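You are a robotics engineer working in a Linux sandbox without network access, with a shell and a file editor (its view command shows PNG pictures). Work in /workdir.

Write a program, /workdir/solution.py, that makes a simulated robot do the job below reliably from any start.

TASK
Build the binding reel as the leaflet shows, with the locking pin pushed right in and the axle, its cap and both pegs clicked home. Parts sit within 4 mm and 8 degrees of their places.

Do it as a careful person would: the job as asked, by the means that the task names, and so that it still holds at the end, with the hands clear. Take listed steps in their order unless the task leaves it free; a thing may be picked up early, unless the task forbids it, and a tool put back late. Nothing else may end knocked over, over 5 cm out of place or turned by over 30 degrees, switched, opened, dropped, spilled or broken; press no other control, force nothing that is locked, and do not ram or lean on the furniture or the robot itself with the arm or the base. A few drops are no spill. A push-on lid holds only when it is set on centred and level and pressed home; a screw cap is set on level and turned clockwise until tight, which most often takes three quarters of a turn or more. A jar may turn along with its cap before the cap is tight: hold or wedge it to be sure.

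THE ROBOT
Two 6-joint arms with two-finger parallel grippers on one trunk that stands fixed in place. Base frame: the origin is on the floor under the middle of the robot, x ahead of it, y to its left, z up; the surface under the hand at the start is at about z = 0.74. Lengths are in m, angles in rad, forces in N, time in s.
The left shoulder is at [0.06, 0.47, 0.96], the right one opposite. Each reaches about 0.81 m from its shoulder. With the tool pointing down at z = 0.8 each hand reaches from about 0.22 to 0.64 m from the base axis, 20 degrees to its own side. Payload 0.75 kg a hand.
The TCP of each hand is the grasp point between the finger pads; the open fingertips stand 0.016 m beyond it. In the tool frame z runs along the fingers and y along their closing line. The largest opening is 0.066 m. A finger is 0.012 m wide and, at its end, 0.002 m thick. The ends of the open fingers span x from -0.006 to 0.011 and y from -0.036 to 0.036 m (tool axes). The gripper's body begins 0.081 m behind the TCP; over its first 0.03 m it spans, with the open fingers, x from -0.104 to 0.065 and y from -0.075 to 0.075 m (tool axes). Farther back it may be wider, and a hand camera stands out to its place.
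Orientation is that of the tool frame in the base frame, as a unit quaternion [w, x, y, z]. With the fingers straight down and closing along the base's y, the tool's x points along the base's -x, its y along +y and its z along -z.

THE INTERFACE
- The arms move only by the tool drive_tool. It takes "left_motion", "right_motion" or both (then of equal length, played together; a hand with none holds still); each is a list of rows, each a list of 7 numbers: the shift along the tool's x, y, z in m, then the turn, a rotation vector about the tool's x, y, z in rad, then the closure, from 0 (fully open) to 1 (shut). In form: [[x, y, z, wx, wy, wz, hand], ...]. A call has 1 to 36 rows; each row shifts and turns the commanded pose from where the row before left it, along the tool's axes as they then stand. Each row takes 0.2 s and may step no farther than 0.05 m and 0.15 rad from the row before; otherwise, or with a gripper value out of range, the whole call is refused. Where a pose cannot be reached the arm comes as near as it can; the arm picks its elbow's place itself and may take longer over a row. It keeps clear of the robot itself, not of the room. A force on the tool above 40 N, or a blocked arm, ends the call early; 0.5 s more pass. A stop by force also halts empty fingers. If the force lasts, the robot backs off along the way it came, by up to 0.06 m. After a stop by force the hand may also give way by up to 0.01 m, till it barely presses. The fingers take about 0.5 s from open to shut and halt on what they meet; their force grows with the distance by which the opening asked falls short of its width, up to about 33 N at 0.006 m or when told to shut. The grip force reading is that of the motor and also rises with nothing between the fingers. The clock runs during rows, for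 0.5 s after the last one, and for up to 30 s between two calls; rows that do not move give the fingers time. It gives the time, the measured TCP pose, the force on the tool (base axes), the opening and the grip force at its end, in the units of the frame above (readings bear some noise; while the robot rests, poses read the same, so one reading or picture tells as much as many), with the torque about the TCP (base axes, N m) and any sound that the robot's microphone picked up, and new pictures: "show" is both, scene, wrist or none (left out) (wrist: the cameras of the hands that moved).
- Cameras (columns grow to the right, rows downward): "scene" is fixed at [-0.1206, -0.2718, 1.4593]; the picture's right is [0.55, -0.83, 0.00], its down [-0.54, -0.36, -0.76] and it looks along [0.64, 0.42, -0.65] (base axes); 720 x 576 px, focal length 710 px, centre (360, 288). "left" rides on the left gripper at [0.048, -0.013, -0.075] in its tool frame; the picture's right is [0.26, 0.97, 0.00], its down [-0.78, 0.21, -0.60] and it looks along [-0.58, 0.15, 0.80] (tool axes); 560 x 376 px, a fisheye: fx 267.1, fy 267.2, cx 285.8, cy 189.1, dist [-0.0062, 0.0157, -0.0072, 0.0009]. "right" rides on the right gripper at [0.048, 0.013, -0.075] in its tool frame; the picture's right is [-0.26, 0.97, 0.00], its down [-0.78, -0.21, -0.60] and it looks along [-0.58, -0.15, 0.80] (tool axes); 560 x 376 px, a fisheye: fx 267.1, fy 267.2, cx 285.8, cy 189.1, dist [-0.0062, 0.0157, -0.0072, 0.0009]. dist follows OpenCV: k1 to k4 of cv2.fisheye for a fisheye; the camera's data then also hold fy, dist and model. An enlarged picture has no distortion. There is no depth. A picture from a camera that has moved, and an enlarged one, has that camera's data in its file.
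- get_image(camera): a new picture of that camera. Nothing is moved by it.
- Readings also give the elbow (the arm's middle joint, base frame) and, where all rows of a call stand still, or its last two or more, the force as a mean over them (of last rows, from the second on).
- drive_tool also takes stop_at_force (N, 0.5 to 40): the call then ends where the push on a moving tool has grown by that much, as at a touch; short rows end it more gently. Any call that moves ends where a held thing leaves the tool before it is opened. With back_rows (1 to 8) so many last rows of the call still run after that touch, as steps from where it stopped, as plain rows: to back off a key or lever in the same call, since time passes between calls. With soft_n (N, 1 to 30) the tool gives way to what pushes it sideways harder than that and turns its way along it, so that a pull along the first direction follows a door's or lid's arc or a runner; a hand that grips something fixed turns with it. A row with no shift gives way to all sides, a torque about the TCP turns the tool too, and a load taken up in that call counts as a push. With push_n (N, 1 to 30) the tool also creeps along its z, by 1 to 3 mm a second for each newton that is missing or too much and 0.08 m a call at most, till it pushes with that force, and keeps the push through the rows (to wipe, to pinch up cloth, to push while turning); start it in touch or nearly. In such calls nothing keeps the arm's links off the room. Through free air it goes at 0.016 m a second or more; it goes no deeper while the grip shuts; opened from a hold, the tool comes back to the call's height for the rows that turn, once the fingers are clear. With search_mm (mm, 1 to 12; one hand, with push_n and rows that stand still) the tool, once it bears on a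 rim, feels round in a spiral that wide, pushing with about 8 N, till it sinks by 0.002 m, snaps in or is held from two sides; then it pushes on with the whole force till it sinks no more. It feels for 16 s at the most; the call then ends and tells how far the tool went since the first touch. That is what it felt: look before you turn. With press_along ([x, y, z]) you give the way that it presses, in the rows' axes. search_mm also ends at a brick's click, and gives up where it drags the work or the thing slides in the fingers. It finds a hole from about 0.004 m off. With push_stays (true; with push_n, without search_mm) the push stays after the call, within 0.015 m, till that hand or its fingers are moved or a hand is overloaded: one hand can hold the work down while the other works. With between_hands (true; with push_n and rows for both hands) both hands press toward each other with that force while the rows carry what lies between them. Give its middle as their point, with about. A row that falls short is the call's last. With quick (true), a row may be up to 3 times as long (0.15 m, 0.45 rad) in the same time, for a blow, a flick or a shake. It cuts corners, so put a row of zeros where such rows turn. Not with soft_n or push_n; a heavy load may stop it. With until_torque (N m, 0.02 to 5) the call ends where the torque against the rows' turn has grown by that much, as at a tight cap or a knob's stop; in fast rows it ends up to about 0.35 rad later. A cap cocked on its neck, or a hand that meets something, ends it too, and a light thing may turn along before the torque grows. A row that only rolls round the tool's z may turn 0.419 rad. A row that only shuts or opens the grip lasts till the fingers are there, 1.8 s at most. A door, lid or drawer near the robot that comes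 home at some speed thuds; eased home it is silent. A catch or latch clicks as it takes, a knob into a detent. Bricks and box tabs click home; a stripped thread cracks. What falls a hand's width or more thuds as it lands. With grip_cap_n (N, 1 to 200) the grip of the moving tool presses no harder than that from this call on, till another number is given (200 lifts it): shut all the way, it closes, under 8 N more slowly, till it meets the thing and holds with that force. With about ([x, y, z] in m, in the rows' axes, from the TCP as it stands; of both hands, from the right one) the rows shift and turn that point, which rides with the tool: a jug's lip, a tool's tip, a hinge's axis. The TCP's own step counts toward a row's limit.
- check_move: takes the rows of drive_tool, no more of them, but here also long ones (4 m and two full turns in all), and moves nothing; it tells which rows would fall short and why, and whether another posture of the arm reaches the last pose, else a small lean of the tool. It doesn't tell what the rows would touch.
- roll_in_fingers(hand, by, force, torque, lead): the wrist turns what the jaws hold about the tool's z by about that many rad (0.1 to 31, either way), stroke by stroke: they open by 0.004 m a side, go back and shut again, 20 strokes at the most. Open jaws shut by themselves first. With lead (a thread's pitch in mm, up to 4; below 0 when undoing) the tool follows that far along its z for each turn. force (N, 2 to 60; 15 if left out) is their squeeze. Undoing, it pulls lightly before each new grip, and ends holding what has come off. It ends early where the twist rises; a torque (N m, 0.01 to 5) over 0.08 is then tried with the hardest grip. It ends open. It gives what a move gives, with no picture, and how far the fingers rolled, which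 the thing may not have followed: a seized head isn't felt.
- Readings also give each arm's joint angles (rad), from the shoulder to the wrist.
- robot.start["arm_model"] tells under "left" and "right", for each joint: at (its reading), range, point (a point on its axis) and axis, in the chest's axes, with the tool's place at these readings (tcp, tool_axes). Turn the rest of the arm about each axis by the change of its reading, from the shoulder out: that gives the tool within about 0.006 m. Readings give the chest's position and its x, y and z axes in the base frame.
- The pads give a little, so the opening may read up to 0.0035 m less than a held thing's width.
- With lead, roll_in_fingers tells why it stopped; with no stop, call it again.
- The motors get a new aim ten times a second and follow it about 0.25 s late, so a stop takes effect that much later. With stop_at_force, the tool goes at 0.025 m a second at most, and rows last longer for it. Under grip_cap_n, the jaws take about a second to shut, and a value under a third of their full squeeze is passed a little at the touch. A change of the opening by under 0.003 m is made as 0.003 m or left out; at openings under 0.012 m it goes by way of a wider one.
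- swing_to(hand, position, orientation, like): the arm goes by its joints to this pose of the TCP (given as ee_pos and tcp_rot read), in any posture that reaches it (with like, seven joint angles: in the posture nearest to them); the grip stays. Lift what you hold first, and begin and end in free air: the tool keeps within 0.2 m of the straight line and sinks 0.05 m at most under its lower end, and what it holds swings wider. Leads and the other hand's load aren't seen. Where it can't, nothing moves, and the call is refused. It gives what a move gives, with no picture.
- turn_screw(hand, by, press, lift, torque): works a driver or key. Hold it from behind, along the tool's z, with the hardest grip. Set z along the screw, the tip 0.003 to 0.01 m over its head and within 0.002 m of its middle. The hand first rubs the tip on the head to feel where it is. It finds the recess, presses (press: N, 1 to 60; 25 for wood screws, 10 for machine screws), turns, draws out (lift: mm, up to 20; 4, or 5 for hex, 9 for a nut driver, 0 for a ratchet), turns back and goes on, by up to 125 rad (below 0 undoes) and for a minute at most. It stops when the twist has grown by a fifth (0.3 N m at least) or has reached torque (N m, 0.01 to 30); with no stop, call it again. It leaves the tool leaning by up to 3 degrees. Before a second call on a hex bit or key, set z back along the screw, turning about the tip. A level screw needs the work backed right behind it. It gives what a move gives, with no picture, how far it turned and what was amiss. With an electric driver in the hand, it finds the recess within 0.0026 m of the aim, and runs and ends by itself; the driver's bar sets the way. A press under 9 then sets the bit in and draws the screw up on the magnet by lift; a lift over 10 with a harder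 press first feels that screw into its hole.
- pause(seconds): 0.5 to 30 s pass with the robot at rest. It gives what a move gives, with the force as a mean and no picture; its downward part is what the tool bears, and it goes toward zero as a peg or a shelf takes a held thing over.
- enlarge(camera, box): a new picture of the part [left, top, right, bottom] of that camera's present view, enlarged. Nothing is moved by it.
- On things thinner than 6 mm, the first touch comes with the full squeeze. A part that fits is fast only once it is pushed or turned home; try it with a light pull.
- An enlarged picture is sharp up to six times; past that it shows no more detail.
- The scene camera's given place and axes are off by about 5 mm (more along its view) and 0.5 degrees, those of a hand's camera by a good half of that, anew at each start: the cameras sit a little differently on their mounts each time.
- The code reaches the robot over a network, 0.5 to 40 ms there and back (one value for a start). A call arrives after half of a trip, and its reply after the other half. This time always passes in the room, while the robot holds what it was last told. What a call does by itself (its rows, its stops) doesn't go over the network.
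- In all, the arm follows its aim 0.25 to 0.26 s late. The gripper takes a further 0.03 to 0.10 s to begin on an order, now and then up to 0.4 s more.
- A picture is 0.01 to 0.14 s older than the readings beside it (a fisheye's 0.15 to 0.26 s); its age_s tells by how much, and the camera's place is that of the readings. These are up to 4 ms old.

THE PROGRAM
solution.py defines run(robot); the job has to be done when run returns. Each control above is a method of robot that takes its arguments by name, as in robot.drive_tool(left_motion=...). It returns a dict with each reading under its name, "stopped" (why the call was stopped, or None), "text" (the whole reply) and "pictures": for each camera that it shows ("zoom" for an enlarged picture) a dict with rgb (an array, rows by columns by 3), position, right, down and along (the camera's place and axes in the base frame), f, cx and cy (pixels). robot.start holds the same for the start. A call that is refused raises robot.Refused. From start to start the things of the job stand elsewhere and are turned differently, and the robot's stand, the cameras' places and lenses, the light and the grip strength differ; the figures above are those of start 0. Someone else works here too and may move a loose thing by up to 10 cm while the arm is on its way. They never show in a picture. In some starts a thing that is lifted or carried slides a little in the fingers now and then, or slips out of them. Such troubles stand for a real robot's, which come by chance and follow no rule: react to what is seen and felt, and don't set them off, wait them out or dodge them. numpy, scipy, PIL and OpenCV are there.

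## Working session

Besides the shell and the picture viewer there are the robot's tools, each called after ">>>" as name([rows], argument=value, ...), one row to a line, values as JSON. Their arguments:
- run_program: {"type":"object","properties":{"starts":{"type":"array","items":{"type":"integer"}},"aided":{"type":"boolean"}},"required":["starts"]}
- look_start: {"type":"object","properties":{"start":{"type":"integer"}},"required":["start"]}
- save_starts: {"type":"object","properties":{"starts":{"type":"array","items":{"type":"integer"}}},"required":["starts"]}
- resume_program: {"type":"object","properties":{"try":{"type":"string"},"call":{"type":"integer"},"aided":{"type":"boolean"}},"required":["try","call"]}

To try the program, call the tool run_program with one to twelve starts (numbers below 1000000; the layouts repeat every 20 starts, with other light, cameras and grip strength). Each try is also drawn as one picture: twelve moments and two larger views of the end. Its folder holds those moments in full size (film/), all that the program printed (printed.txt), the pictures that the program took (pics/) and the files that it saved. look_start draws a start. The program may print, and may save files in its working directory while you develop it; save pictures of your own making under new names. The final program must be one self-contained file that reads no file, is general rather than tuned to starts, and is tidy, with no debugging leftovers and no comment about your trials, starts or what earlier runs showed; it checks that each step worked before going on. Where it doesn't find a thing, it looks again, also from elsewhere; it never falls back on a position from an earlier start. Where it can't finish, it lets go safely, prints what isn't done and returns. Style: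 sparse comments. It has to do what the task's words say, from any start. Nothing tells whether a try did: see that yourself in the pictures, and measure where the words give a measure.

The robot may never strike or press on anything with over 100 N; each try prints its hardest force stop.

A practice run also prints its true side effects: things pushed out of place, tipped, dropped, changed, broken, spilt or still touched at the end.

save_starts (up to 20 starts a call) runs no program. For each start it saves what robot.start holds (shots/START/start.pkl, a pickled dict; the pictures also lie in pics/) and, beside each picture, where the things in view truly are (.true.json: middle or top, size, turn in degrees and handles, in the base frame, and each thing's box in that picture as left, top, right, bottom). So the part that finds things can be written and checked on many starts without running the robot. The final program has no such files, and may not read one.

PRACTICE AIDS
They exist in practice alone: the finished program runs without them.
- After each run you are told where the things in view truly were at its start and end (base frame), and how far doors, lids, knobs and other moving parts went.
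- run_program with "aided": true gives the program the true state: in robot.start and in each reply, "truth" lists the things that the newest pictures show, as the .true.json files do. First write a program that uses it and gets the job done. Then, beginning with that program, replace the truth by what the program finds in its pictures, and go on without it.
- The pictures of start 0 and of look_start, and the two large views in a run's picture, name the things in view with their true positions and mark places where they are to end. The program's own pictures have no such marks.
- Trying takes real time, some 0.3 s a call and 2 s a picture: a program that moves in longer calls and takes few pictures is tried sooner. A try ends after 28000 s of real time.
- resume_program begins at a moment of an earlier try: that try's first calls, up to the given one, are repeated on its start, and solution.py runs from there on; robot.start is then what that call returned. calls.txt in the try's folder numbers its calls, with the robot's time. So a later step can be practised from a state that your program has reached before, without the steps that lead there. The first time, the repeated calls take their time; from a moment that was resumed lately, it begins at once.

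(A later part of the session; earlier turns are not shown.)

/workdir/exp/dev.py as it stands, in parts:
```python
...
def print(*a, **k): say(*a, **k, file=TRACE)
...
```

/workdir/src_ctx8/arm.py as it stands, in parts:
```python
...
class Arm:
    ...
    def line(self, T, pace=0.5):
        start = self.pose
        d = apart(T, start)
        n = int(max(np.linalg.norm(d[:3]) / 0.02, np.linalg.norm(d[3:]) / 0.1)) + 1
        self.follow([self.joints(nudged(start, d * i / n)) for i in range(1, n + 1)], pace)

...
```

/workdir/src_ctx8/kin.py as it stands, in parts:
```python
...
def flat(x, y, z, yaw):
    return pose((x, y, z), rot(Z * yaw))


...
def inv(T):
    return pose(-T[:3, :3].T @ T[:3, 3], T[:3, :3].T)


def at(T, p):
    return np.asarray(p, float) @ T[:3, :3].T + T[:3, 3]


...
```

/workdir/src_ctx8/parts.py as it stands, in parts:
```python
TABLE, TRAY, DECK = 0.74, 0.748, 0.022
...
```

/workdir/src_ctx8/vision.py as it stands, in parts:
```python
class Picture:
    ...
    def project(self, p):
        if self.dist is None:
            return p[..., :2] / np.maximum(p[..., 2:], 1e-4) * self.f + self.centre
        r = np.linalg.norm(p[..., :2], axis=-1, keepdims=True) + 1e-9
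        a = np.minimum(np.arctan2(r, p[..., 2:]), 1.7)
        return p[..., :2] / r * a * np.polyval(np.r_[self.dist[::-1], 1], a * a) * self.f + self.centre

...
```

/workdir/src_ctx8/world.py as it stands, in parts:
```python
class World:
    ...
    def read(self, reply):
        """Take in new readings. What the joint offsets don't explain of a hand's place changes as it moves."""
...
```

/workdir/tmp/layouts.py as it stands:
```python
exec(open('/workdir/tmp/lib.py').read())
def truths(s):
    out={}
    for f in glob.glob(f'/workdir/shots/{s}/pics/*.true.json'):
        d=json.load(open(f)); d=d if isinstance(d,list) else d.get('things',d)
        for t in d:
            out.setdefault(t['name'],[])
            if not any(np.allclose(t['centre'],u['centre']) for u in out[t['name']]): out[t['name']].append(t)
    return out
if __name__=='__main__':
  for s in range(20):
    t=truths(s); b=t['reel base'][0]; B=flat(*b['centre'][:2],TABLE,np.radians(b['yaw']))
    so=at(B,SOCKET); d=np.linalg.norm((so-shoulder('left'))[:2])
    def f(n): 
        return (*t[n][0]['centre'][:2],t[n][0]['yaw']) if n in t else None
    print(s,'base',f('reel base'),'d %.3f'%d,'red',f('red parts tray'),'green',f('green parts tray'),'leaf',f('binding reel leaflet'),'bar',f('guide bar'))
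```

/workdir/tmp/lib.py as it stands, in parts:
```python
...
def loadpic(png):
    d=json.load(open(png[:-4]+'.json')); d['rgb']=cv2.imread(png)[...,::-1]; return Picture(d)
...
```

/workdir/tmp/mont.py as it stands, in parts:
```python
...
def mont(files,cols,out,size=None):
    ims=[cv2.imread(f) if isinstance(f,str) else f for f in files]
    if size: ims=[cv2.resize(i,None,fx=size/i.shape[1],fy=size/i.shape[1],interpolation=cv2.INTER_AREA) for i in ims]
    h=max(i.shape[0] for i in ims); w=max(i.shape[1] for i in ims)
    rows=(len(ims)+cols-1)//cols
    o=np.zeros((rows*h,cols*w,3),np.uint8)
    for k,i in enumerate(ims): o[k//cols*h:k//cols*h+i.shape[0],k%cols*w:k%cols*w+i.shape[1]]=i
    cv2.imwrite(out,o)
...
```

>>> run_program(starts=[22,24,25,28], aided=true)

```text
start 22: the program ran to its end; ended at 487 s after 242 calls; force stops 0; side effects: none; picture: runs/043_start22/film.png
truly, at the start (base frame, m): reel base middle [0.41, 0.207, 0.766], turned 170.0 degrees; reel post middle [0.545, 0.542, 0.808], turned -111.0 degrees; locking pin middle [0.405, 0.586, 0.757], turned -105.0 degrees; spacer middle [0.359, -0.111, 0.761], turned -153.0 degrees; plain disc middle [0.497, -0.059, 0.803], turned -156.0 degrees; binding roll middle [0.508, -0.125, 0.786], turned -153.0 degrees; crank disc middle [0.522, -0.205, 0.803], turned 100.0 degrees; guide bar middle [0.442, 0.477, 0.754], turned -109.0 degrees; reel axle middle [0.393, 0.482, 0.765], turned -106.0 degrees; axle cap middle [0.373, -0.192, 0.762], turned 103.0 degrees; guide peg middle [0.535, 0.451, 0.776], turned -105.0 degrees; guide peg middle [0.519, 0.393, 0.776], turned -105.0 degrees; green parts tray middle [0.437, -0.151, 0.755], turned -80.0 degrees
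truly, at the end (base frame, m): reel base middle [0.41, 0.207, 0.766], turned 170.0 degrees; reel post middle [0.545, 0.542, 0.808], turned -111.0 degrees; locking pin middle [0.405, 0.586, 0.757], turned -105.0 degrees; spacer middle [0.359, -0.111, 0.761], turned 160.0 degrees; plain disc middle [0.361, 0.217, 0.766], turned 65.0 degrees; binding roll middle [0.508, -0.125, 0.786], turned 160.0 degrees; crank disc middle [0.522, -0.205, 0.803], turned 100.0 degrees; guide bar middle [0.442, 0.477, 0.754], turned -109.0 degrees; reel axle middle [0.393, 0.482, 0.765], turned -106.0 degrees; axle cap middle [0.373, -0.192, 0.762], turned 102.0 degrees; guide peg middle [0.535, 0.451, 0.776], turned -105.0 degrees; guide peg middle [0.519, 0.393, 0.776], turned -105.0 degrees; red parts tray middle [0.444, 0.497, 0.754], turned -105.0 degrees
END

start 24: the program ran to its end; ended at 550 s after 270 calls; force stops 0; side effects: none; picture: runs/043_start24/film.png
truly, at the start (base frame, m): reel base middle [0.451, 0.225, 0.766], turned -58.0 degrees; reel post middle [0.579, 0.61, 0.808], turned -96.0 degrees; locking pin middle [0.432, 0.615, 0.757], turned -90.0 degrees; spacer middle [0.415, -0.053, 0.761], turned -162.0 degrees; plain disc middle [0.559, -0.021, 0.803], turned -165.0 degrees; binding roll middle [0.56, -0.088, 0.786], turned -162.0 degrees; crank disc middle [0.562, -0.169, 0.803], turned 91.0 degrees; guide bar middle [0.524, 0.49, 0.754], turned -90.0 degrees; reel axle middle [0.449, 0.512, 0.765], turned -91.0 degrees; axle cap middle [0.416, -0.135, 0.762], turned 94.0 degrees; guide peg middle [0.594, 0.52, 0.776], turned -90.0 degrees; guide peg middle [0.594, 0.46, 0.776], turned -90.0 degrees; green parts tray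 middle [0.486, -0.104, 0.755], turned -89.0 degrees
truly, at the end (base frame, m): reel base middle [0.452, 0.225, 0.766], turned -58.0 degrees; reel post middle [0.579, 0.61, 0.808], turned -96.0 degrees; locking pin middle [0.432, 0.615, 0.757], turned -90.0 degrees; spacer middle [0.415, -0.053, 0.761], turned -179.0 degrees; plain disc middle [0.559, -0.021, 0.803], turned -172.0 degrees; binding roll middle [0.497, 0.157, 0.778], turned 96.0 degrees; crank disc middle [0.562, -0.169, 0.803], turned 91.0 degrees; guide bar middle [0.524, 0.49, 0.754], turned -90.0 degrees; reel axle middle [0.449, 0.512, 0.765], turned -91.0 degrees; axle cap middle [0.416, -0.135, 0.762], turned 11.0 degrees; guide peg middle [0.594, 0.52, 0.776], turned -90.0 degrees; guide peg middle [0.594, 0.46, 0.776], turned -90.0 degrees; red parts tray middle [0.494, 0.54, 0.754], turned -90.0 degrees
END

start 25: the program ran to its end; ended at 570 s after 291 calls; force stops 0; side effects: none; picture: runs/043_start25/film.png
truly, at the start (base frame, m): reel base middle [0.507, 0.109, 0.766], turned 45.0 degrees; reel post middle [0.581, 0.513, 0.808], turned -99.0 degrees; locking pin middle [0.434, 0.527, 0.757], turned -93.0 degrees; spacer middle [0.424, -0.138, 0.761], turned -163.0 degrees; plain disc middle [0.569, -0.109, 0.803], turned -166.0 degrees; binding roll middle [0.569, -0.176, 0.786], turned -163.0 degrees; crank disc middle [0.569, -0.257, 0.803], turned 90.0 degrees; guide bar middle [0.513, 0.421, 0.754], turned -129.0 degrees; reel axle middle [0.445, 0.423, 0.765], turned -94.0 degrees; axle cap middle [0.424, -0.22, 0.762], turned 93.0 degrees; guide peg middle [0.59, 0.422, 0.776], turned -93.0 degrees; guide peg middle [0.587, 0.362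, 0.776], turned -93.0 degrees; green parts tray middle [0.494, -0.19, 0.755], turned -90.0 degrees
truly, at the end (base frame, m): reel base middle [0.507, 0.109, 0.766], turned 45.0 degrees; reel post middle [0.581, 0.513, 0.808], turned -99.0 degrees; locking pin middle [0.434, 0.527, 0.757], turned -93.0 degrees; spacer middle [0.424, -0.138, 0.761], turned 166.0 degrees; plain disc middle [0.584, 0.132, 0.766], turned 120.0 degrees; binding roll middle [0.569, -0.176, 0.786], turned 166.0 degrees; crank disc middle [0.569, -0.257, 0.803], turned 90.0 degrees; guide bar middle [0.513, 0.421, 0.754], turned -129.0 degrees; reel axle middle [0.445, 0.423, 0.765], turned -94.0 degrees; axle cap middle [0.424, -0.22, 0.762], turned 92.0 degrees; guide peg middle [0.59, 0.422, 0.776], turned -93.0 degrees; guide peg middle [0.587, 0.362, 0.776], turned -93.0 degrees; red parts tray middle [0.492, 0.448, 0.754], turned -93.0 degrees
END

start 28: the program ran to its end; ended at 513 s after 278 calls; force stops 0; side effects: none; picture: runs/043_start28/film.png
truly, at the start (base frame, m): reel base middle [0.428, 0.116, 0.766], turned 142.0 degrees; reel post middle [0.524, 0.511, 0.808], turned -98.0 degrees; locking pin middle [0.377, 0.521, 0.757], turned -92.0 degrees; spacer middle [0.374, -0.138, 0.761], turned -163.0 degrees; plain disc middle [0.519, -0.109, 0.803], turned -166.0 degrees; binding roll middle [0.519, -0.176, 0.786], turned -163.0 degrees; crank disc middle [0.519, -0.257, 0.803], turned 90.0 degrees; guide bar middle [0.475, 0.457, 0.754], turned 20.0 degrees; reel axle middle [0.391, 0.417, 0.765], turned -93.0 degrees; axle cap middle [0.374, -0.22, 0.762], turned 93.0 degrees; guide peg middle [0.536, 0.42, 0.776], turned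 -92.0 degrees; guide peg middle [0.534, 0.36, 0.776], turned -92.0 degrees; green parts tray middle [0.444, -0.19, 0.755], turned -90.0 degrees
truly, at the end (base frame, m): reel base middle [0.429, 0.116, 0.766], turned 142.0 degrees; reel post middle [0.524, 0.511, 0.808], turned -98.0 degrees; locking pin middle [0.377, 0.521, 0.757], turned -92.0 degrees; spacer middle [0.374, -0.138, 0.761], turned 163.0 degrees; plain disc middle [0.418, 0.131, 0.766], turned 72.0 degrees; binding roll middle [0.519, -0.176, 0.786], turned 163.0 degrees; crank disc middle [0.519, -0.257, 0.803], turned 90.0 degrees; guide bar middle [0.475, 0.457, 0.754], turned 20.0 degrees; reel axle middle [0.391, 0.417, 0.765], turned -93.0 degrees; axle cap middle [0.374, -0.22, 0.762], turned 92.0 degrees; guide peg middle [0.536, 0.42, 0.776], turned -92.0 degrees; guide peg middle [0.534, 0.36, 0.776], turned -92.0 degrees; red parts tray middle [0.436, 0.444, 0.754], turned -92.0 degrees
END
```

```bash
cd /workdir; for r in runs/043*; do grep -H -E "RESULT|Trying" $r/trace.txt | cut -c10-200; done | sed 's/trace.txt:RESULT//' | sort -k2,2 -t'(' 
```

```text
start24/ roll left (0.4, 14, -0.03) lift [33.8] [0.4, -1.4, 0.9] [0.2, -1.6, 0.2] rot [0.2 0.  0.2] rimside 1.0
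start25/ plain disc left (0.4, 14, -0.03) lift [49.8] [2.5, -1.3, 1.8] [2.0, -1.2, 1.1] rot [0.4 0.4 0.5] rimside 1.0
start22/ plain disc left (0.4, 14, -0.03) lift [49.9] [-1.0, 1.1, 0.8] [-0.6, 2.0, 1.1] rot [-0.5  0.2  0.7] rimside 1.0
start28/ plain disc left (0.4, 14, -0.03) lift [50.4] [-1.0, 0.9, 0.6] [-1.3, 0.8, 0.2] rot [-0.5  0.3 -0.4] rimside -1.0
start25/ plain disc left (0.4, 14, 0.04) OK [50.8 48.2 48.2 48.2 48.2] [-0.1, -0.3, 0.8] [0.6, -0.6, 0.9] rot [ 0.  -0.1  0.5] rimside 1.0
start28/ plain disc left (0.4, 14, 0.04) OK [50.8 48.2 48.2 48.2 48.2] [-0.4, 0.1, 0.2] [-0.2, -0.3, 0.5] rot [0.2 0.2 0.7] rimside 1.0
start24/ roll left (0.4, 14, 0.04) lift [34.] [-0.4, -1.2, 0.1] [-1.3, -1.0, -0.1] rot [ 0.2  0.1 -0.1] rimside 1.0
start22/ plain disc left (0.4, 14, 0.04) wait [51.7 14.7  0. ] [-0.5, -0.0, 0.1] [-0.8, 0.4, -0.4] rot [-0.3 -0.1 -0.2] rimside -1.0
start24/ roll left (0.4, 14, 0.08) OK [34.3 32.2 32.2 32.2 32.2] [-0.4, 0.7, -0.2] [-1.2, 0.8, -0.1] rot [-0.2  0.2 -0. ] rimside -1.0
start28/ plain disc left (0.4, 14, 0.08) lift [49.6] [0.5, -0.3, 1.6] [0.4, -1.6, 1.3] rot [ 0.3  0.1 -0.4] rimside -1.0
start22/ plain disc left (0.4, 14, 0.08) turn [49.5 49.3 49.3] [0.9, -0.1, 1.4] [-0.0, -1.8, 1.2] rot [ 0.2 -0.   0.2] rimside -1.0
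start25/ plain disc left (0.4, 14, 0.08) turn [50.  49.  49.  48.8] [0.9, -1.9, 1.0] [1.3, -1.3, 1.0] rot [0.1 0.1 0.5] rimside 1.0
start24/ roll left (0.4, 200, -0.03) OK [31.7 31.7 31.5 31.5 31.5] [0.8, 0.5, 0.6] [1.3, 1.4, 1.2] rot [-0.2  0.2 -0.5] rimside -1.0
start25/ plain disc left (0.4, 200, -0.03) OK [47.8 47.8 47.8 47.8 47.8] [0.0, 0.9, 0.9] [3.0, 0.0, 2.3] rot [-0.2  0.3 -0.8] rimside -1.0
start22/ plain disc left (0.4, 200, -0.03) lift [48.4] [-0.5, 0.5, 1.2] [0.3, 1.6, 1.7] rot [-0.3  0.1  1.3] rimside 1.0
start28/ plain disc left (0.4, 200, -0.03) lift [48.8] [-1.1, -1.5, 0.7] [-0.0, -2.2, 1.5] rot [ 0.1  0.3 -1.2] rimside -1.0
start24/ roll left (0.4, 200, 0.04) OK [32.2 31.1 31.1 31.1 31.1] [0.6, 1.5, 0.3] [-0.4, -0.1, 0.4] rot [0.1 0.2 0.7] rimside 1.0
start28/ plain disc left (0.4, 200, 0.04) lift [48.6] [-1.3, -0.7, 0.7] [0.3, -1.7, 2.1] rot [0.4 0.2 1. ] rimside 1.0
start25/ plain disc left (0.4, 200, 0.04) lift [48.8] [1.1, 1.4, 0.8] [1.9, 1.1, 1.5] rot [-0.2  0.3 -1. ] rimside -1.0
start22/ plain disc left (0.4, 200, 0.04) lift [49.1] [-0.9, 0.2, 0.5] [0.1, 0.0, 1.1] rot [-0.1  0.  -2. ] rimside -1.0
start25/ plain disc left (0.4, 200, 0.08) OK [48.4 48.  48.  48.  48. ] [0.7, -1.1, 1.2] [1.8, -1.2, 2.1] rot [0.3 0.3 0.5] rimside 1.0
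start24/ roll left (0.4, 200, 0.08) lift [32.4] [-0.2, -0.4, -0.0] [-0.1, -1.2, 0.2] rot [0.1 0.2 0.7] rimside 1.0
start28/ plain disc left (0.4, 200, 0.08) lift [48.4] [0.2, 0.7, 1.3] [2.2, -0.1, 2.3] rot [0.  0.3 0.8] rimside 1.0
start22/ plain disc left (0.4, 200, 0.08) lift [48.4] [0.3, 0.6, 1.2] [0.4, 0.3, 1.2] rot [-0.  -0.2 -0.8] rimside -1.0
start24/ roll left (0.62, 14, -0.03) OK [33.1 31.3 31.3 31.3 31.1] [-0.3, -0.7, 0.4] [-0.8, -1.1, -0.5] rot [0.4 0.2 0.7] rimside 1.0
start25/ plain disc left (0.62, 14, -0.03) OK [50.  48.2 48.2 48.2 48.2] [0.7, 0.4, 0.5] [0.2, 0.6, -0.1] rot [-0.3 -0.1 -0.6] rimside -1.0
start28/ plain disc left (0.62, 14, -0.03) lift [49.2] [1.6, 0.3, 1.8] [1.3, 0.6, 1.1] rot [-0.1  0.4  0.9] rimside 1.0
start22/ plain disc left (0.62, 14, -0.03) wait [49.9 20.5  0. ] [0.8, -0.0, 1.5] [0.6, -0.6, 0.4] rot [0.4 0.2 0.8] rimside 1.0
start24/ roll left (0.62, 14, 0.04) OK [33.1 32.7 32.7 32.7 32.7] [-0.3, 0.3, 0.0] [0.1, 1.2, -0.4] rot [ 0.1 -0.  -1. ] rimside -1.0
start22/ plain disc left (0.62, 14, 0.04) OK [50.6 48.2 48.2 48.2 48.2] [0.2, -0.8, 0.0] [-0.1, -0.2, -0.2] rot [ 0.1 -0.  -0.4] rimside -1.0
start25/ plain disc left (0.62, 14, 0.04) lift [49.6] [0.6, -1.7, 1.1] [0.5, -1.3, 0.2] rot [0.2 0.1 0.9] rimside 1.0
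start28/ plain disc left (0.62, 14, 0.04) lift [49.8] [0.2, -0.2, 0.3] [0.3, -0.3, 0.1] rot [0.2 0.1 1.1] rimside 1.0
start24/ roll left (0.62, 14, 0.08) OK [33.4 32.9 32.9 32.9 32.7] [-0.4, 0.6, -0.4] [0.4, 0.6, -0.3] rot [-0.1 -0.1 -0.6] rimside -1.0
start22/ plain disc left (0.62, 14, 0.08) OK [49.1 48.6 48.6 48.6 48.6] [1.4, -0.4, 1.8] [0.6, -1.0, 1.3] rot [0.1 0.1 0.7] rimside -1.0
start28/ plain disc left (0.62, 14, 0.08) OK [49.2 48.2 48.2 48.2 48.2] [0.5, -0.2, 1.4] [0.8, 0.0, 1.2] rot [0.1 0.1 0.2] rimside 1.0
start25/ plain disc left (0.62, 14, 0.08) lift [49.2] [0.6, -1.3, 0.9] [1.2, -0.3, 0.7] rot [ 0.1  0.2 -0.2] rimside 1.0
start24/ roll left (0.62, 200, -0.03) lift [31.7] [0.3, 0.7, 0.5] [0.0, 0.9, -0.0] rot [-0.2 -0.1 -0.8] rimside -1.0
start25/ plain disc left (0.62, 200, -0.03) lift [48.4] [1.0, -1.0, 0.7] [1.2, -1.5, 0.7] rot [0.3 0.3 1.1] rimside 1.0
start22/ plain disc left (0.62, 200, -0.03) lift [48.6] [0.5, 0.9, 1.3] [0.6, 0.4, 1.1] rot [-0.2  0.1  1.1] rimside 1.0
start28/ plain disc left (0.62, 200, -0.03) lift [48.8] [1.2, 0.3, 0.6] [1.1, 1.3, 0.7] rot [-0.1  0.1 -0.9] rimside -1.0
start24/ roll left (0.62, 200, 0.04) OK [31.7 31.1 31.1 31.1 31.1] [-0.4, 1.3, 0.5] [-0.3, 1.2, 0.2] rot [-0.2  0.  -0.3] rimside -1.0
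start22/ plain disc left (0.62, 200, 0.04) OK [48.4 48.  48.  48.  48. ] [0.5, -0.8, -0.3] [0.6, -0.5, 0.5] rot [-0.3  0.4 -1.4] rimside -1.0
start25/ plain disc left (0.62, 200, 0.04) OK [48.8 47.8 47.8 47.6 47.6] [0.2, -1.2, 0.6] [0.9, -0.9, 0.5] rot [ 0.2 -0.   0.8] rimside 1.0
start28/ plain disc left (0.62, 200, 0.04) lift [49.2] [0.2, 0.5, 0.7] [0.2, 0.0, 0.7] rot [0.  0.1 0.9] rimside 1.0
start24/ roll left (0.62, 200, 0.08) OK [33.1 32.  32.  32.  32. ] [-0.4, 0.2, -0.1] [-0.7, -0.1, -0.2] rot [0.1 0.  0.9] rimside 1.0
start25/ plain disc left (0.62, 200, 0.08) lift [48.4] [0.5, 0.2, 1.0] [1.5, 0.7, 1.4] rot [0.  0.1 0.5] rimside 1.0
start22/ plain disc left (0.62, 200, 0.08) lift [48.6] [0.5, 1.1, 1.9] [-0.0, -0.1, 1.6] rot [-0.1 -0.1  0.2] rimside -1.0
start28/ plain disc left (0.62, 200, 0.08) lift [48.8] [0.9, 0.8, 1.2] [1.0, 1.5, 1.4] rot [-0.2  0.3  0.1] rimside 1.0
```

```bash
cd /workdir; python3 - <<'EOF'
import pickle,glob,re
import numpy as np
np.set_printoptions(precision=1,suppress=True,linewidth=200)
for r in ('runs/043_start22','runs/043_start28'):
    L=pickle.load(open(r+'/log.pkl','rb'))
    for i,(n,name,kw,rep) in enumerate(L):
        if kw.get('grip_cap_n') and any(k.endswith('motion') and v[0][6]==1 for k,v in kw.items()):
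            h='left' if 'left_motion' in kw else 'right'
            z0=rep[h+'_ee_pos'][2]
            out=[f"cap{kw['grip_cap_n']} {rep[h+'_finger_gap']*1000:.1f} F{np.array(rep[h+'_contact_force'])} g{rep[h+'_grip_force']}"]
            for n2,nm,k2,r2 in L[i+1:i+7]:
                if k2.get('grip_cap_n'): break
                out.append(f"| {r2[h+'_finger_gap']*1000:.1f} dz{(r2[h+'_ee_pos'][2]-z0)*1000:.0f} {(r2['stopped'] or '')[11:17]}")
            print(n,*out)
EOF
```

```text
67 cap200 48.4 F[-2.7  2.5 13.7] g33.4 | 0.0 dz14 row 4 
81 cap200 48.4 F[-1.   0.2 12.7] g32.3 | 0.0 dz18 row 4 
98 cap14 51.7 F[ 1.5 -1.4 10.9] g11.8 | 14.7 dz42  | 0.0 dz43 
114 cap14 49.9 F[-1.7  2.5 10.2] g11.9 | 20.5 dz39  | 0.0 dz41 
129 cap14 49.1 F[-4.4  3.9 13.2] g12.8 | 48.6 dz40  | 48.6 dz41  | 48.6 dz66  | 48.6 dz42  | 48.6 dz1 
147 cap14 50.6 F[-0.9  1.7 11.8] g12.3 | 48.2 dz40  | 48.2 dz41  | 48.2 dz66  | 48.2 dz41  | 48.2 dz3 
164 cap200 48.4 F[-4.4  3.1 13.3] g32.5 | 48.0 dz39  | 48.0 dz40  | 48.0 dz64  | 48.0 dz40  | 48.0 dz1 
184 cap14 49.5 F[-2.7  1.3 11.3] g11.6 | 49.3 dz40  | 49.3 dz41  | 26.2 dz59 row 7 
202 cap200 48.6 F[-0.2 -1.3 12.8] g33.1 | 0.0 dz25 row 5 
214 cap14 49.9 F[-0.9 -0.7 11. ] g12.1 | 33.7 dz26 row 5 
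226 cap200 49.1 F[-2.5  1.3 11.7] g32.2 | 0.0 dz17 row 4 
238 cap200 48.6 F[-2.8  1.  13.1] g33.0 | 0.0 dz19 row 4 
71 cap200 49.2 F[-1.9  2.4 10.3] g24.4 | 0.0 dz20 row 4 
85 cap200 48.8 F[-3.9  3.3 11.4] g23.6 | 0.0 dz24 row 5 
105 cap14 49.2 F[-2.9  1.7 11. ] g12.3 | 13.2 dz25 row 5 
127 cap200 48.6 F[-2.7  2.7 13.9] g24.2 | 0.0 dz18 row 4 
142 cap200 48.4 F[-4.6  4.7 11.1] g23.8 | 0.0 dz34 row 6 
159 cap200 48.8 F[-2.6  2.4 10.5] g23.8 | 0.0 dz18 row 4 
182 cap200 48.8 F[-0.9  1.1 10.1] g23.9 | 0.0 dz25 row 5 
199 cap14 50.8 F[-0.8  0.6 10.1] g13.4 | 48.2 dz38  | 48.2 dz40  | 48.2 dz69  | 48.2 dz40  | 48.2 dz3 
218 cap14 49.8 F[-1.4  1.8 13.1] g13.9 | 14.4 dz26 row 5 
239 cap14 49.6 F[-1.6  1.5  8.5] g12.5 | 2.2 dz23 row 4 
257 cap14 50.4 F[-1.7  1.3 12.9] g13.1 | 14.4 dz21 row 4 
270 cap14 49.2 F[-2.7  2.1 11.7] g14.1 | 48.2 dz38  | 48.2 dz39  | 48.2 dz66  | 48.2 dz39  | 48.2 dz2 
```

```bash
cd /workdir; ./build.sh; cat src/kin.py; cat tmp/lib.py | head -30; (python3 tmp/p5.py 12 cap spacer "first peg" axle > tmp/p5a.txt 2>&1 &); (python3 tmp/p5.py 12 post pin bar roll "plain disc" > tmp/p5b.txt 2>&1 &)
```

```text
import copy
from collections import namedtuple
from functools import cached_property, lru_cache

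import numpy as np
import cv2
from scipy import fft
from scipy.spatial import ConvexHull
from scipy.spatial.transform import Rotation

X, Y, Z = np.eye(3)


def rot(v):
    return cv2.Rodrigues(np.asarray(v, float).reshape(3))[0]


def rotvec(R):
    return Rotation.from_matrix(R).as_rotvec()


def unit(v):
    v = np.asarray(v, float)
    return v / (np.linalg.norm(v, axis=-1, keepdims=True) + 1e-12)


def pose(p=(0, 0, 0), R=None):
    T = np.eye(4)
    T[:3, 3] = p
    if R is not None:
        T[:3, :3] = R
    return T


def flat(x, y, z, yaw):
    return pose((x, y, z), rot(Z * yaw))


def along(d):
    return pose(Z * d)


def spun(a):
    return pose(R=rot(Z * a))


def inv(T):
    return pose(-T[:3, :3].T @ T[:3, 3], T[:3, :3].T)


def at(T, p):
    return np.asarray(p, float) @ T[:3, :3].T + T[:3, 3]


def yaw_of(T):
    return np.arctan2(T[1, 0], T[0, 0])


def wrap(a):
    return (a + np.pi) % (2 * np.pi) - np.pi


def apart(A, B):
    """Shift and turn that lead from pose B to pose A, in the common axes."""
    return np.r_[A[:3, 3] - B[:3, 3], rotvec(A[:3, :3] @ B[:3, :3].T)]


def nudged(T, d):
    return pose(T[:3, 3] + d[:3], rot(d[3:]) @ T[:3, :3])


def raised(T, height):
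    return along(height) @ T


def level(T):
    return flat(T[0, 3], T[1, 3], TABLE, yaw_of(T))


def aim(p, z, y):
    """Pose at p with the given z axis and its y axis as near to y as can be."""
    z = unit(z)
    x = unit(np.cross(y, z))
    return pose(p, np.c_[x, np.cross(z, x), z])


UPPER, BEND, FORE, WRIST = 0.30585, 0.19595, 0.3, 0.1997
SIDE, OTHER = {"left": 1, "right": -1}, {"left": "right", "right": "left"}
LOW = np.array([-2.0, -1.7, 0.1, -2.8, 0.15, -2.85])
HIGH = np.array([2.0, 1.2, 2.9, 2.8, 2.1, 2.85])


def shoulder(hand):
    return np.array([0.06, 0.47 * SIDE[hand], 0.96])


def chain(hand, q):
    """Tool pose, joint points and joint axes at these six joint angles."""
    s, o = SIDE[hand], shoulder(hand)
    R1 = rot(-s * q[0] * Z)
    elbow = o + R1 @ rot(Y * (q[1] + BEND)) @ Z * UPPER
    R3 = R1 @ rot(Y * (q[1] + q[2]))
    wrist = elbow + R3[:, 2] * FORE
    R4 = R3 @ rot(-s * q[3] * Z)
    R5 = R4 @ rot(Y * q[4])
    R6 = R5 @ rot(-s * q[5] * Z)
    axes = np.array([-s * Z, R1[:, 1], R1[:, 1], -s * R3[:, 2], R4[:, 1], -s * R5[:, 2]])
    return pose(wrist + R5[:, 2] * WRIST, R6), np.array([o, o, elbow, wrist, wrist, wrist]), axes


def fk(hand, q):
    return chain(hand, q)[0]


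def jacobian(hand, q):
    T, points, axes = chain(hand, q)
    return np.c_[np.cross(axes, T[:3, 3] - points), axes].T


def ik(hand, T, margin=0.0):
    """Joint angles for a tool pose, with the elbow up and the wrist not flipped; None if out of reach."""
    s = SIDE[hand]
    w = T[:3, 3] - T[:3, 2] * WRIST - shoulder(hand)
    r, d = np.hypot(w[0], w[1]), np.linalg.norm(w)
    if not 0.1 < d < UPPER + FORE - 0.002 - margin:
        return None
    q1 = -s * np.arctan2(w[1], w[0])
    upper = np.arctan2(r, w[2]) - np.arccos((UPPER ** 2 + d * d - FORE ** 2) / (2 * UPPER * d))
    fore = np.arctan2(r - UPPER * np.sin(upper), w[2] - UPPER * np.cos(upper)) % (2 * np.pi)
    M = (rot(-s * q1 * Z) @ rot(Y * fore)).T @ T[:3, :3]
    q = np.array([q1, upper - BEND, fore - upper + BEND, -s * np.arctan2(M[1, 2], M[0, 2]),
                  np.arccos(np.clip(M[2, 2], -1, 1)), -s * np.arctan2(M[2, 1], -M[2, 0])])
    return q if (q > LOW + 10 * margin).all() and (q < HIGH - 10 * margin).all() else None


def read_pose(reply, hand):
    return pose(reply[hand + "_ee_pos"], Rotation.from_quat(np.roll(reply[hand + "_tcp_rot"], -1)).as_matrix())


def read_joints(reply, hand):
    """The six joint angles, refined by the tool's pose, which is given with more digits."""
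    q = np.delete(reply[hand + "_joint angles"], 2)
    weight = np.repeat([5.5, 0.75], 3)
    A = np.vstack([jacobian(hand, q) * weight[:, None], np.eye(6)])
    return q + np.linalg.lstsq(A, np.r_[apart(read_pose(reply, hand), fk(hand, q)) * weight, np.zeros(6)], None)[0]
import os,json,glob,pickle,sys,time
for f in os.environ.get('MODS','kin shapes colours vision parts world arm eyes find plan slide fitting job').split():
    if os.path.exists(f'/workdir/src/{f}.py'): exec(compile(open(f'/workdir/src/{f}.py').read(),f,'exec'))
sys.path.insert(0,'/workdir/tmp')
from mont import mont
np.set_printoptions(suppress=True,linewidth=200,precision=2)
def loadpic(png):
    d=json.load(open(png[:-4]+'.json')); d['rgb']=cv2.imread(png)[...,::-1]; return Picture(d)
def draw(pic,items,scale=1,others=(),im=None):
    if im is None: im=cv2.resize(np.clip(pic.rgb,0,255).astype(np.uint8)[...,::-1],None,fx=scale,fy=scale,interpolation=cv2.INTER_CUBIC)
    for k,(shape,M) in enumerate(items):
        e=visible_edges(pic,shape,M,[o for j,o in enumerate(items) if j!=k]+list(others),4.0)
        if not len(e['p']): continue
        o,s=edge_peaks(pic,e,3,1)
        for p,oo,ss in zip(e['px'],o[:,0],s[:,0]):
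            q=np.round((p+0.5)*scale-0.5).astype(int)
            im[max(q[1],0):q[1]+1+(scale>1),max(q[0],0):q[0]+1+(scale>1)]=(0,255,0) if abs(oo)<1 and ss>.15 else (255,0,255)
    return im
def hitz(pic,px,z,C=None):
    C=pic.pose if C is None else C
    r=pic.rays(px)@C[:3,:3].T
    return C[:3,3]+r*((z-C[2,3])/r[...,2:])
MM = np.array([1e3] * 3 + [57.3] * 3)
```

```bash
cd /workdir; cat src/colours.py; cat > tmp/l1.py <<'EOF'
exec(open('/workdir/tmp/lib.py').read())
ims=[]
for s in (10,13,8,9):
    f=glob.glob(f'/workdir/shots/{s}/pics/*scene.png')[0]; pic=loadpic(f)
    d=json.load(open(f[:-4]+'.true.json')); d=d if isinstance(d,list) else d['things']
    t=[t for t in d if 'leaflet' in t['name']][0]
    T=flat(*t['centre'][:2],TABLE,np.radians(t['yaw']+90))
    im=cv2.resize(np.clip(pic.rgb,0,255).astype(np.uint8)[...,::-1],None,fx=2,fy=2)
    P=lambda p: tuple(((pic.project(at(inv(pic.pose)@T,p))+.5)*2).astype(int))
    for y in (-.21,.21):
        cv2.line(im,P((-.0965,y,0)),P((.0965,y,0)),(0,255,0)); cv2.line(im,P((-.0965,y,.265)),P((.0965,y,.265)),(0,255,0))
        for x in np.arange(-.0965,.1,.02):
            for z in (0,.265): cv2.circle(im,P((x,y,z)),2,(255,0,0))
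    c=P((0,0,.13)); ims.append(im[max(c[1]-300,0):c[1]+330,max(c[0]-350,0):c[0]+350])
mont(ims,2,'/workdir/tmp/a.png',700)
EOF
rm -f tmp/a.png; python3 tmp/l1.py
```

```text
# Hue range in degrees and least saturation; steel mirrors its surroundings and has no colour.
ANY, WOOD, WALNUT, TEAL, YELLOW, RED, BRASS, GREEN, PINK, BLACK = range(10)
COLOURS = {WOOD: (24, 42, 0.25), WALNUT: (5, 36, 0.1), TEAL: (150, 195, 0.2), YELLOW: (38, 58, 0.45),
           RED: (-14, 13, 0.5), BRASS: (20, 62, 0.35), GREEN: (80, 145, 0.13), PINK: (-20, 12, 0.22)}


def looks_like(rgb, colour):
    """From 0 to 1, how well each pixel has that colour."""
    hsv = cv2.cvtColor(np.clip(rgb, 0, None).astype(np.float32) / 255, cv2.COLOR_RGB2HSV)
    hue, sat, value = (hsv[..., 0] + 60) % 360 - 60, hsv[..., 1], hsv[..., 2]
    if colour == ANY:
        return np.clip((0.3 - sat) / 0.1, 0, 1)
    if colour == BLACK:
        return np.clip((0.5 - value) / 0.1, 0, 1) * np.clip((0.09 - sat * value) / 0.04, 0, 1)
    low, high, least = COLOURS[colour]
    return np.clip(np.minimum(hue - low, high - hue) / 5 + 1, 0, 1) * np.clip((sat - least) / 0.08 + 1, 0, 1)
```

View /workdir/tmp/a.png

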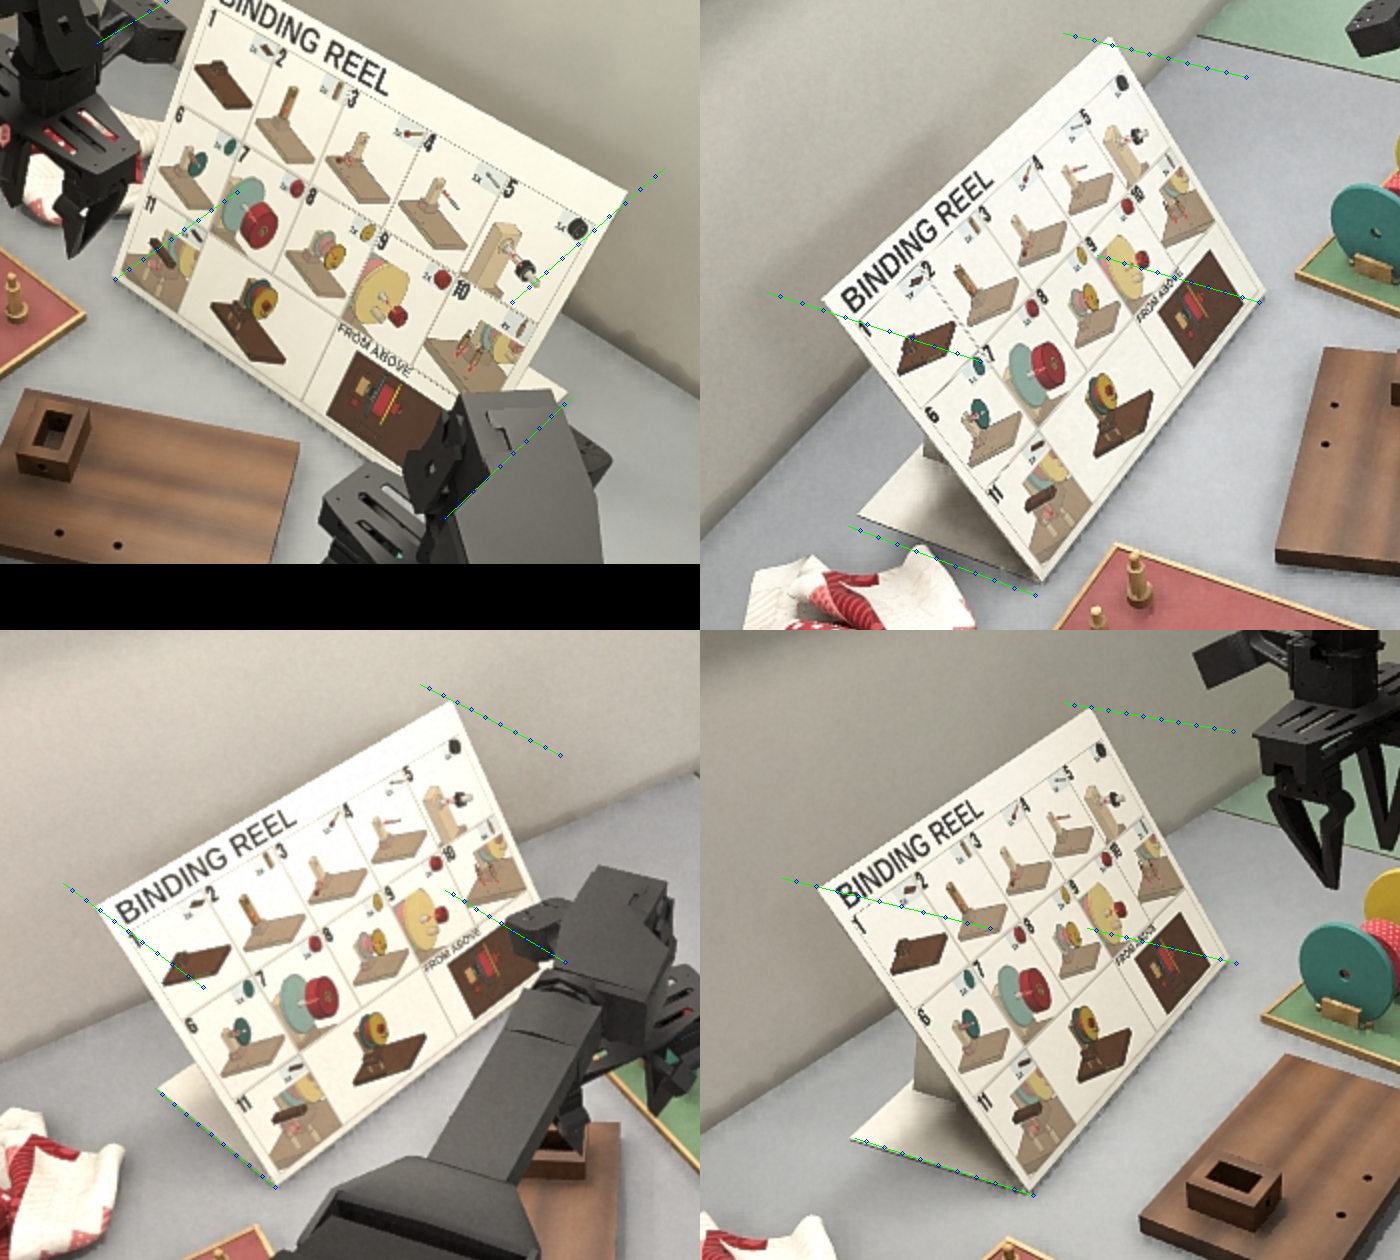

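```bash
cd /workdir; cat src/slide.py; sleep 120; cat tmp/p5a.txt tmp/p5b.txt
```

```text
# On the table's plane, points and directions are complex numbers.
BASE_HALF, TRAY_HALF = 0.13 + 0.085j, 0.15 + 0.125j
BASE_DRAG, BASE_RADIUS = 9.0, 0.125
Shove = namedtuple("Shove", "point force length")
SHOVES = Shove(*map(np.array, zip(*[
    (k * point, k * inward * np.exp(1j * skew), length)
    for point, inward in [(x + 0.085j, -1j) for x in (-0.108, -0.055, 0, 0.055, 0.108)]
    + [(0.13 + y * 1j, -1) for y in (-0.062, 0, 0.062)]
    for k in (1, -1) for skew in (-0.4, -0.2, 0, 0.2, 0.4) for length in (0.014, 0.026, 0.042, 0.06)])))


def planar(T):
    return T[0, 3] + 1j * T[1, 3], yaw_of(T)


def spatial(c, z=0.0):
    return np.stack(np.broadcast_arrays(np.real(c), np.imag(c), z), -1)


def shoved(place, yaw, shove, part=1.0):
    """Where the base gets to when it is pushed at a point of its edge."""
    turn = (np.conj(shove.point) * shove.force).imag / BASE_RADIUS ** 2 * shove.length * part
    return place + shove.force * shove.length * part * np.exp(1j * (yaw + turn / 2)), yaw + turn


def base_clearance(world, place, yaw):
    """How far the base there keeps from the trays, the leaflet and the table's front edge."""
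    def corners(c, a, half):
        return [c + k * np.exp(1j * a) * h for k in (1, -1) for h in (half, np.conj(half))]

    def outside(points, c, a, half):
        local = [(p - c) * np.exp(-1j * a) for p in points]
        return [np.maximum(abs(p.real) - half.real, abs(p.imag) - half.imag) for p in local]

    trays, own = [planar(world.pose(name)) for name in OWNER], corners(place, yaw, BASE_HALF)
    gaps = [0.21 - abs((p - (trays[0][0] + trays[1][0]) / 2).real + 0.005) for p in own]
    for tray in trays:
        gaps += outside(own, *tray, TRAY_HALF) + outside(corners(*tray, TRAY_HALF), place, yaw, BASE_HALF)
    return np.min(gaps, 0)


def station_rating(rooms, B):
    """How easily the hands reach their work with the base at pose B."""
    return min(max(rooms[OWNER[PARTS[name].tray]].ease(B @ PARTS[name].place @ spun(spin) @ grasp.pose)[1]
                   for spin in spins for grasp in HOLDS[name].grasps[-2:])
               for name, spins in (("post", [0]), ("roll", [-1.2, 1.2]), ("cap", [-1.2, -0.9, 0.9, 1.2])))


def base_station(world):
    """Where the base has to stand for both hands to reach their work, with the axle toward the robot."""
    rooms, options = {hand: Room(world, hand) for hand in SIDE}, []
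    middle = np.mean([world.pose(name)[0, 3] for name in OWNER])
    for x in middle + np.arange(-0.06, 0.001, 0.015):
        for yaw in np.radians([160, 167, 174, 181]):
            for y in np.arange(0.07, 0.28, 0.01):
                free, B = base_clearance(world, x + 1j * y, yaw), flat(x, y, TABLE, yaw)
                if free > 0.02:
                    options.append((min(station_rating(rooms, B), 0.9) + min(free, 0.035) * 5 + 0.2 * yaw - 0.3 * (x + y), B))
    return best(options)[1]


def within_reach(world, point, force):
    """Roughly, whether either hand can push there in that direction without its shoulder giving way too far."""
    fine = False
    for hand in SIDE:
        arm = point - complex(*shoulder(hand)[:2])
        near = np.min([abs(arm - 0.216 * force * lean) for lean in (0.3, 0.3 + 0.5j, 0.3 - 0.5j, 0.5j, -0.5j)], 0)
        fine |= (near < 0.57) & (abs(arm * (np.conj(arm) * force).imag) < 0.42)
    return fine & ((point - 0.03 * force).real < leaflet_foot(world) - 0.01)


def first_shove(world, goal, allowed, depth=14, beam=300):
    """The number of the shove that begins the best way toward the goal, by a beam search; None if none is worth it."""
    def left(place, yaw):
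        turn = np.maximum(abs(yaw - heading) - 0.07, 0)
        return np.maximum(abs(place - target) - 0.012, 0) / (0.012 + 0.06 * np.minimum(turn, 0.3)) + turn / 0.05

    place, yaw = map(np.atleast_1d, planar(world.pose("base")))
    target, heading = planar(goal)
    heading, first, visited = yaw[0] + wrap(heading - yaw[0]), None, []
    least, chosen = min(0.014, base_clearance(world, place, yaw)[0] - 0.002), (left(place, yaw)[0], None)
    for step in range(1, depth):
        if chosen[0] <= 0.4 * step:
            break
        ends = [shoved(place[:, None], yaw[:, None], SHOVES, part) for part in (0, 0.5, 1)]
        fine = np.all([within_reach(world, p + SHOVES.point * np.exp(1j * a), SHOVES.force * np.exp(1j * a))
                       for p, a in ends[::2]] + [base_clearance(world, *end) > least for end in ends[1:]], 0)
        row, column = np.nonzero(fine & (allowed | (step > 1)))
        place, yaw, first = ends[2][0][row, column], ends[2][1][row, column], column if step == 1 else first[row]
        cells = np.round([place.real / 0.01, place.imag / 0.01, yaw / 0.05]).T @ (1, 1e3, 1e6)
        order = np.argsort(left(place, yaw))
        order = order[np.sort(np.unique(cells[order], return_index=True)[1])]
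        order = order[~np.isin(cells[order], visited)][:beam]
        if not len(order):
            break
        place, yaw, first, visited = place[order], yaw[order], first[order], np.r_[visited, cells[order]]
        chosen = min(chosen, (left(place, yaw)[0] + 0.4 * step, first[0]), key=lambda pair: pair[0])
    return chosen[1]


def shove_poses(world, shove, hands):
    """The hand and its poses for a shove, from beside the base's edge to the end: (score, (hand, poses))."""
    place, yaw = planar(world.pose("base"))
    track = [p + np.exp(1j * a) * shove.point for p, a in (shoved(place, yaw, shove, t) for t in np.linspace(0, 1, 5))]
    ahead = spatial(shove.force * np.exp(1j * shoved(place, yaw, shove, 0.5)[1]))
    side, options = np.cross(Z, ahead), []
    for hand in hands:
        room = Room(world, hand, 0, skip=("base", *ROBOT))
        for lean in (0.4, 0.2, 0.0):
            for sway in (-0.7, -0.35, 0, 0.35, 0.7):
                for k in (1, -1):
                    back = ahead * (0.005 + 0.004 * (0.4 - lean) / 0.4)
                    poses = [aim(spatial(p, TABLE + 0.011) - back, lean * ahead + sway * side - Z, k * side) @ pose(-TIP)
                             for p in track]
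                    begin = pose(-0.012 * spatial(shove.force * np.exp(1j * yaw))) @ poses[0]
                    score = room.rate([begin, raised(begin, 0.05), poses[2], poses[4]], 0.005)
                    options.append((score * (1 + lean - 0.3 * abs(sway)), (hand, [begin, *poses])))
    return best(options)


def plan_shove(world, goal, hands):
    """The next shove, its hand and its poses; None if the base can't be brought nearer to the goal."""
    allowed = np.ones(len(SHOVES.point), bool)
    while (i := first_shove(world, goal, allowed)) is not None:
        shove = Shove(*(column[i] for column in SHOVES))
        score, (hand, poses) = shove_poses(world, shove, hands)
        if score > 0.2:
            return shove, hand, poses
        allowed &= (SHOVES.point != shove.point) | (SHOVES.length < shove.length)
cap: RL0.6 RL0.6 R0.5 L0.5 L0.5 L0.5 RL0.6 NONE[7 L19 [ 0.  0. -1.] [0.32 0.14 0.78]] RL0.6 R0.5 L0.6 R0.5 109s
spacer: L0.5 R0.5 R0.6 L0.7 L0.7 L0.7 R0.5 L0.5 L0.4 R0.5 L0.7 R0.5 33s
first peg: LRL0.9 L0.4 post: LRL1.0 L1.0 LR0.7 LRL1.0 LRL1.0 LRL1.0 NONE[6 L5 [0. 1. 0.] [0.57 0.29 0.76]] LRL1.0 LRL1.0 L0.6 L1.0 L0.6 87s
pin: L0.5 L0.3 L0.5 L0.5 L0.7 L0.5 L0.4 LRL0.7 L0.5 LRL0.6 L0.3 L0.5 43s
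bar: L0.6 L0.4 LRL0.6 LRL0.6 L0.4 L0.5 L0.5 L0.6 LRL0.5 L0.5 L0.4 LRL0.6 27s
roll: RL0.4 RL0.4 
```

```bash
cd /workdir; cat tmp/ed.py; ls tmp/*.py | tr '\n' ' '; sed -n 1,30p tmp/p1.py; grep -l plan_shove tmp/*.py; cat tmp/p5a.txt tmp/p5b.txt | tail -9 | cut -c1-400
```

```text
def sub(path, old, new, n=1):
    s = open(path).read()
    assert s.count(old) >= 1, (path, old)
    open(path, "w").write(s.replace(old, new, n))
def between(path, a, b, new):
    s = open(path).read(); i = s.index(a); j = s.index(b, i) if b else len(s)
    open(path, "w").write(s[:i] + new + s[j:])
tmp/a1.py tmp/a2.py tmp/c1.py tmp/c2.py tmp/cases.py tmp/dims.py tmp/e.py tmp/ed.py tmp/f1.py tmp/f2.py tmp/f3.py tmp/f4.py tmp/f5.py tmp/f6.py tmp/f7.py tmp/f8.py tmp/f9.py tmp/g1.py tmp/g2.py tmp/g3.py tmp/g4.py tmp/g5.py tmp/g6.py tmp/h1.py tmp/h2.py tmp/h3.py tmp/l1.py tmp/layouts.py tmp/lg.py tmp/lib.py tmp/models.py tmp/mont.py tmp/p1.py tmp/p2.py tmp/p3.py tmp/p4.py tmp/p5.py tmp/plot.py tmp/q.py tmp/q1.py tmp/q2.py tmp/q3.py tmp/rel.py tmp/t1.py tmp/t2.py tmp/t3.py tmp/v.py exec(open('/workdir/tmp/layouts.py').read().split("if __na"+"me__")[0])
def world_of(s):
    start=pickle.load(open(f'/workdir/shots/{s}/start.pkl','rb')); W=World(start); Eyes(type('R',(),dict(start=start)),W); t=truths(s)
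    if 'red parts tray' not in t: t['red parts tray']=[dict(centre=(np.array(t['reel post'][0]['centre'])-rot(Z*np.radians(t['reel post'][0]['yaw']+96))@[.085,.07,0]),yaw=t['reel post'][0]['yaw']+6)] if 'reel post' in t else None
    if t['red parts tray'] is None: return None
    def fl(n,tray=False):
        u=t[n][0]; yaw=np.radians(u['yaw'])
        return flat(*u['centre'][:2],TABLE,wrap(2*(yaw+np.pi/2))/2 if tray else yaw)
    c=doubt(1,1); W.put('base',None,fl('reel base'),c)
    for n in ('red','green'):
        if n+' parts tray' not in t: return None
        W.put(n+' tray',None,fl(n+' parts tray',True),c)
    for n,p in PARTS.items():
        W.put(n,p.tray,p.cradle if p.cradle is not None else inv(W.pose(p.tray))@fl('guide bar')@along(.008) if 'guide bar' in t else flat(.026,0,.008,0),c)
    return W
def goal_of(W):
    G=W.pose('green tray'); x=G[0,3]-.035
    y=.112
    while SHAPES['green tray'].clearance(at(inv(G)@flat(x,y,TABLE,np.pi),SHAPES['base'].skin)).min()<.022: y+=.003
    return flat(x,y,TABLE,np.pi)
if __name__=='__main__':
  for s in map(int,sys.argv[1:]):
    W=world_of(s)
    if W is None: print(s,'no tray'); continue
    t=time.time(); W.local['base']=base_station(W); print(s,W.local['base'][:2,3],np.degrees(yaw_of(W.local['base'])).round(),end=' ')
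    for n,p in PARTS.items():
        sc,ch=Choices(W,n).pick(W.pose(n))
        if not ch: print(n,'NONE',end=' '); W.put(n,'base',p.place,doubt(1,1)); continue
        h,G=ch; s2,place=plan_place(W,h,n,G)
        A=W.pose(n)@G.pose; B=W.pose('base')@place@G.pose
tmp/p2.py
cap: RL0.6 RL0.6 R0.5 L0.5 L0.5 L0.5 RL0.6 NONE[7 L19 [ 0.  0. -1.] [0.32 0.14 0.78]] RL0.6 R0.5 L0.6 R0.5 109s
spacer: L0.5 R0.5 R0.6 L0.7 L0.7 L0.7 R0.5 L0.5 L0.4 R0.5 L0.7 R0.5 33s
first peg: LRL0.9 L0.4 post: LRL1.0 L1.0 LR0.7 LRL1.0 LRL1.0 LRL1.0 NONE[6 L5 [0. 1. 0.] [0.57 0.29 0.76]] LRL1.0 LRL1.0 L0.6 L1.0 L0.6 87s
pin: L0.5 L0.3 L0.5 L0.5 L0.7 L0.5 L0.4 LRL0.7 L0.5 LRL0.6 L0.3 L0.5 43s
bar: L0.6 L0.4 LRL0.6 LRL0.6 L0.4 L0.5 L0.5 L0.6 LRL0.5 L0.5 L0.4 LRL0.6 27s
roll: RL0.4 RL0.4 R0.3 L0.4 LR0.2 LR0.2 
```

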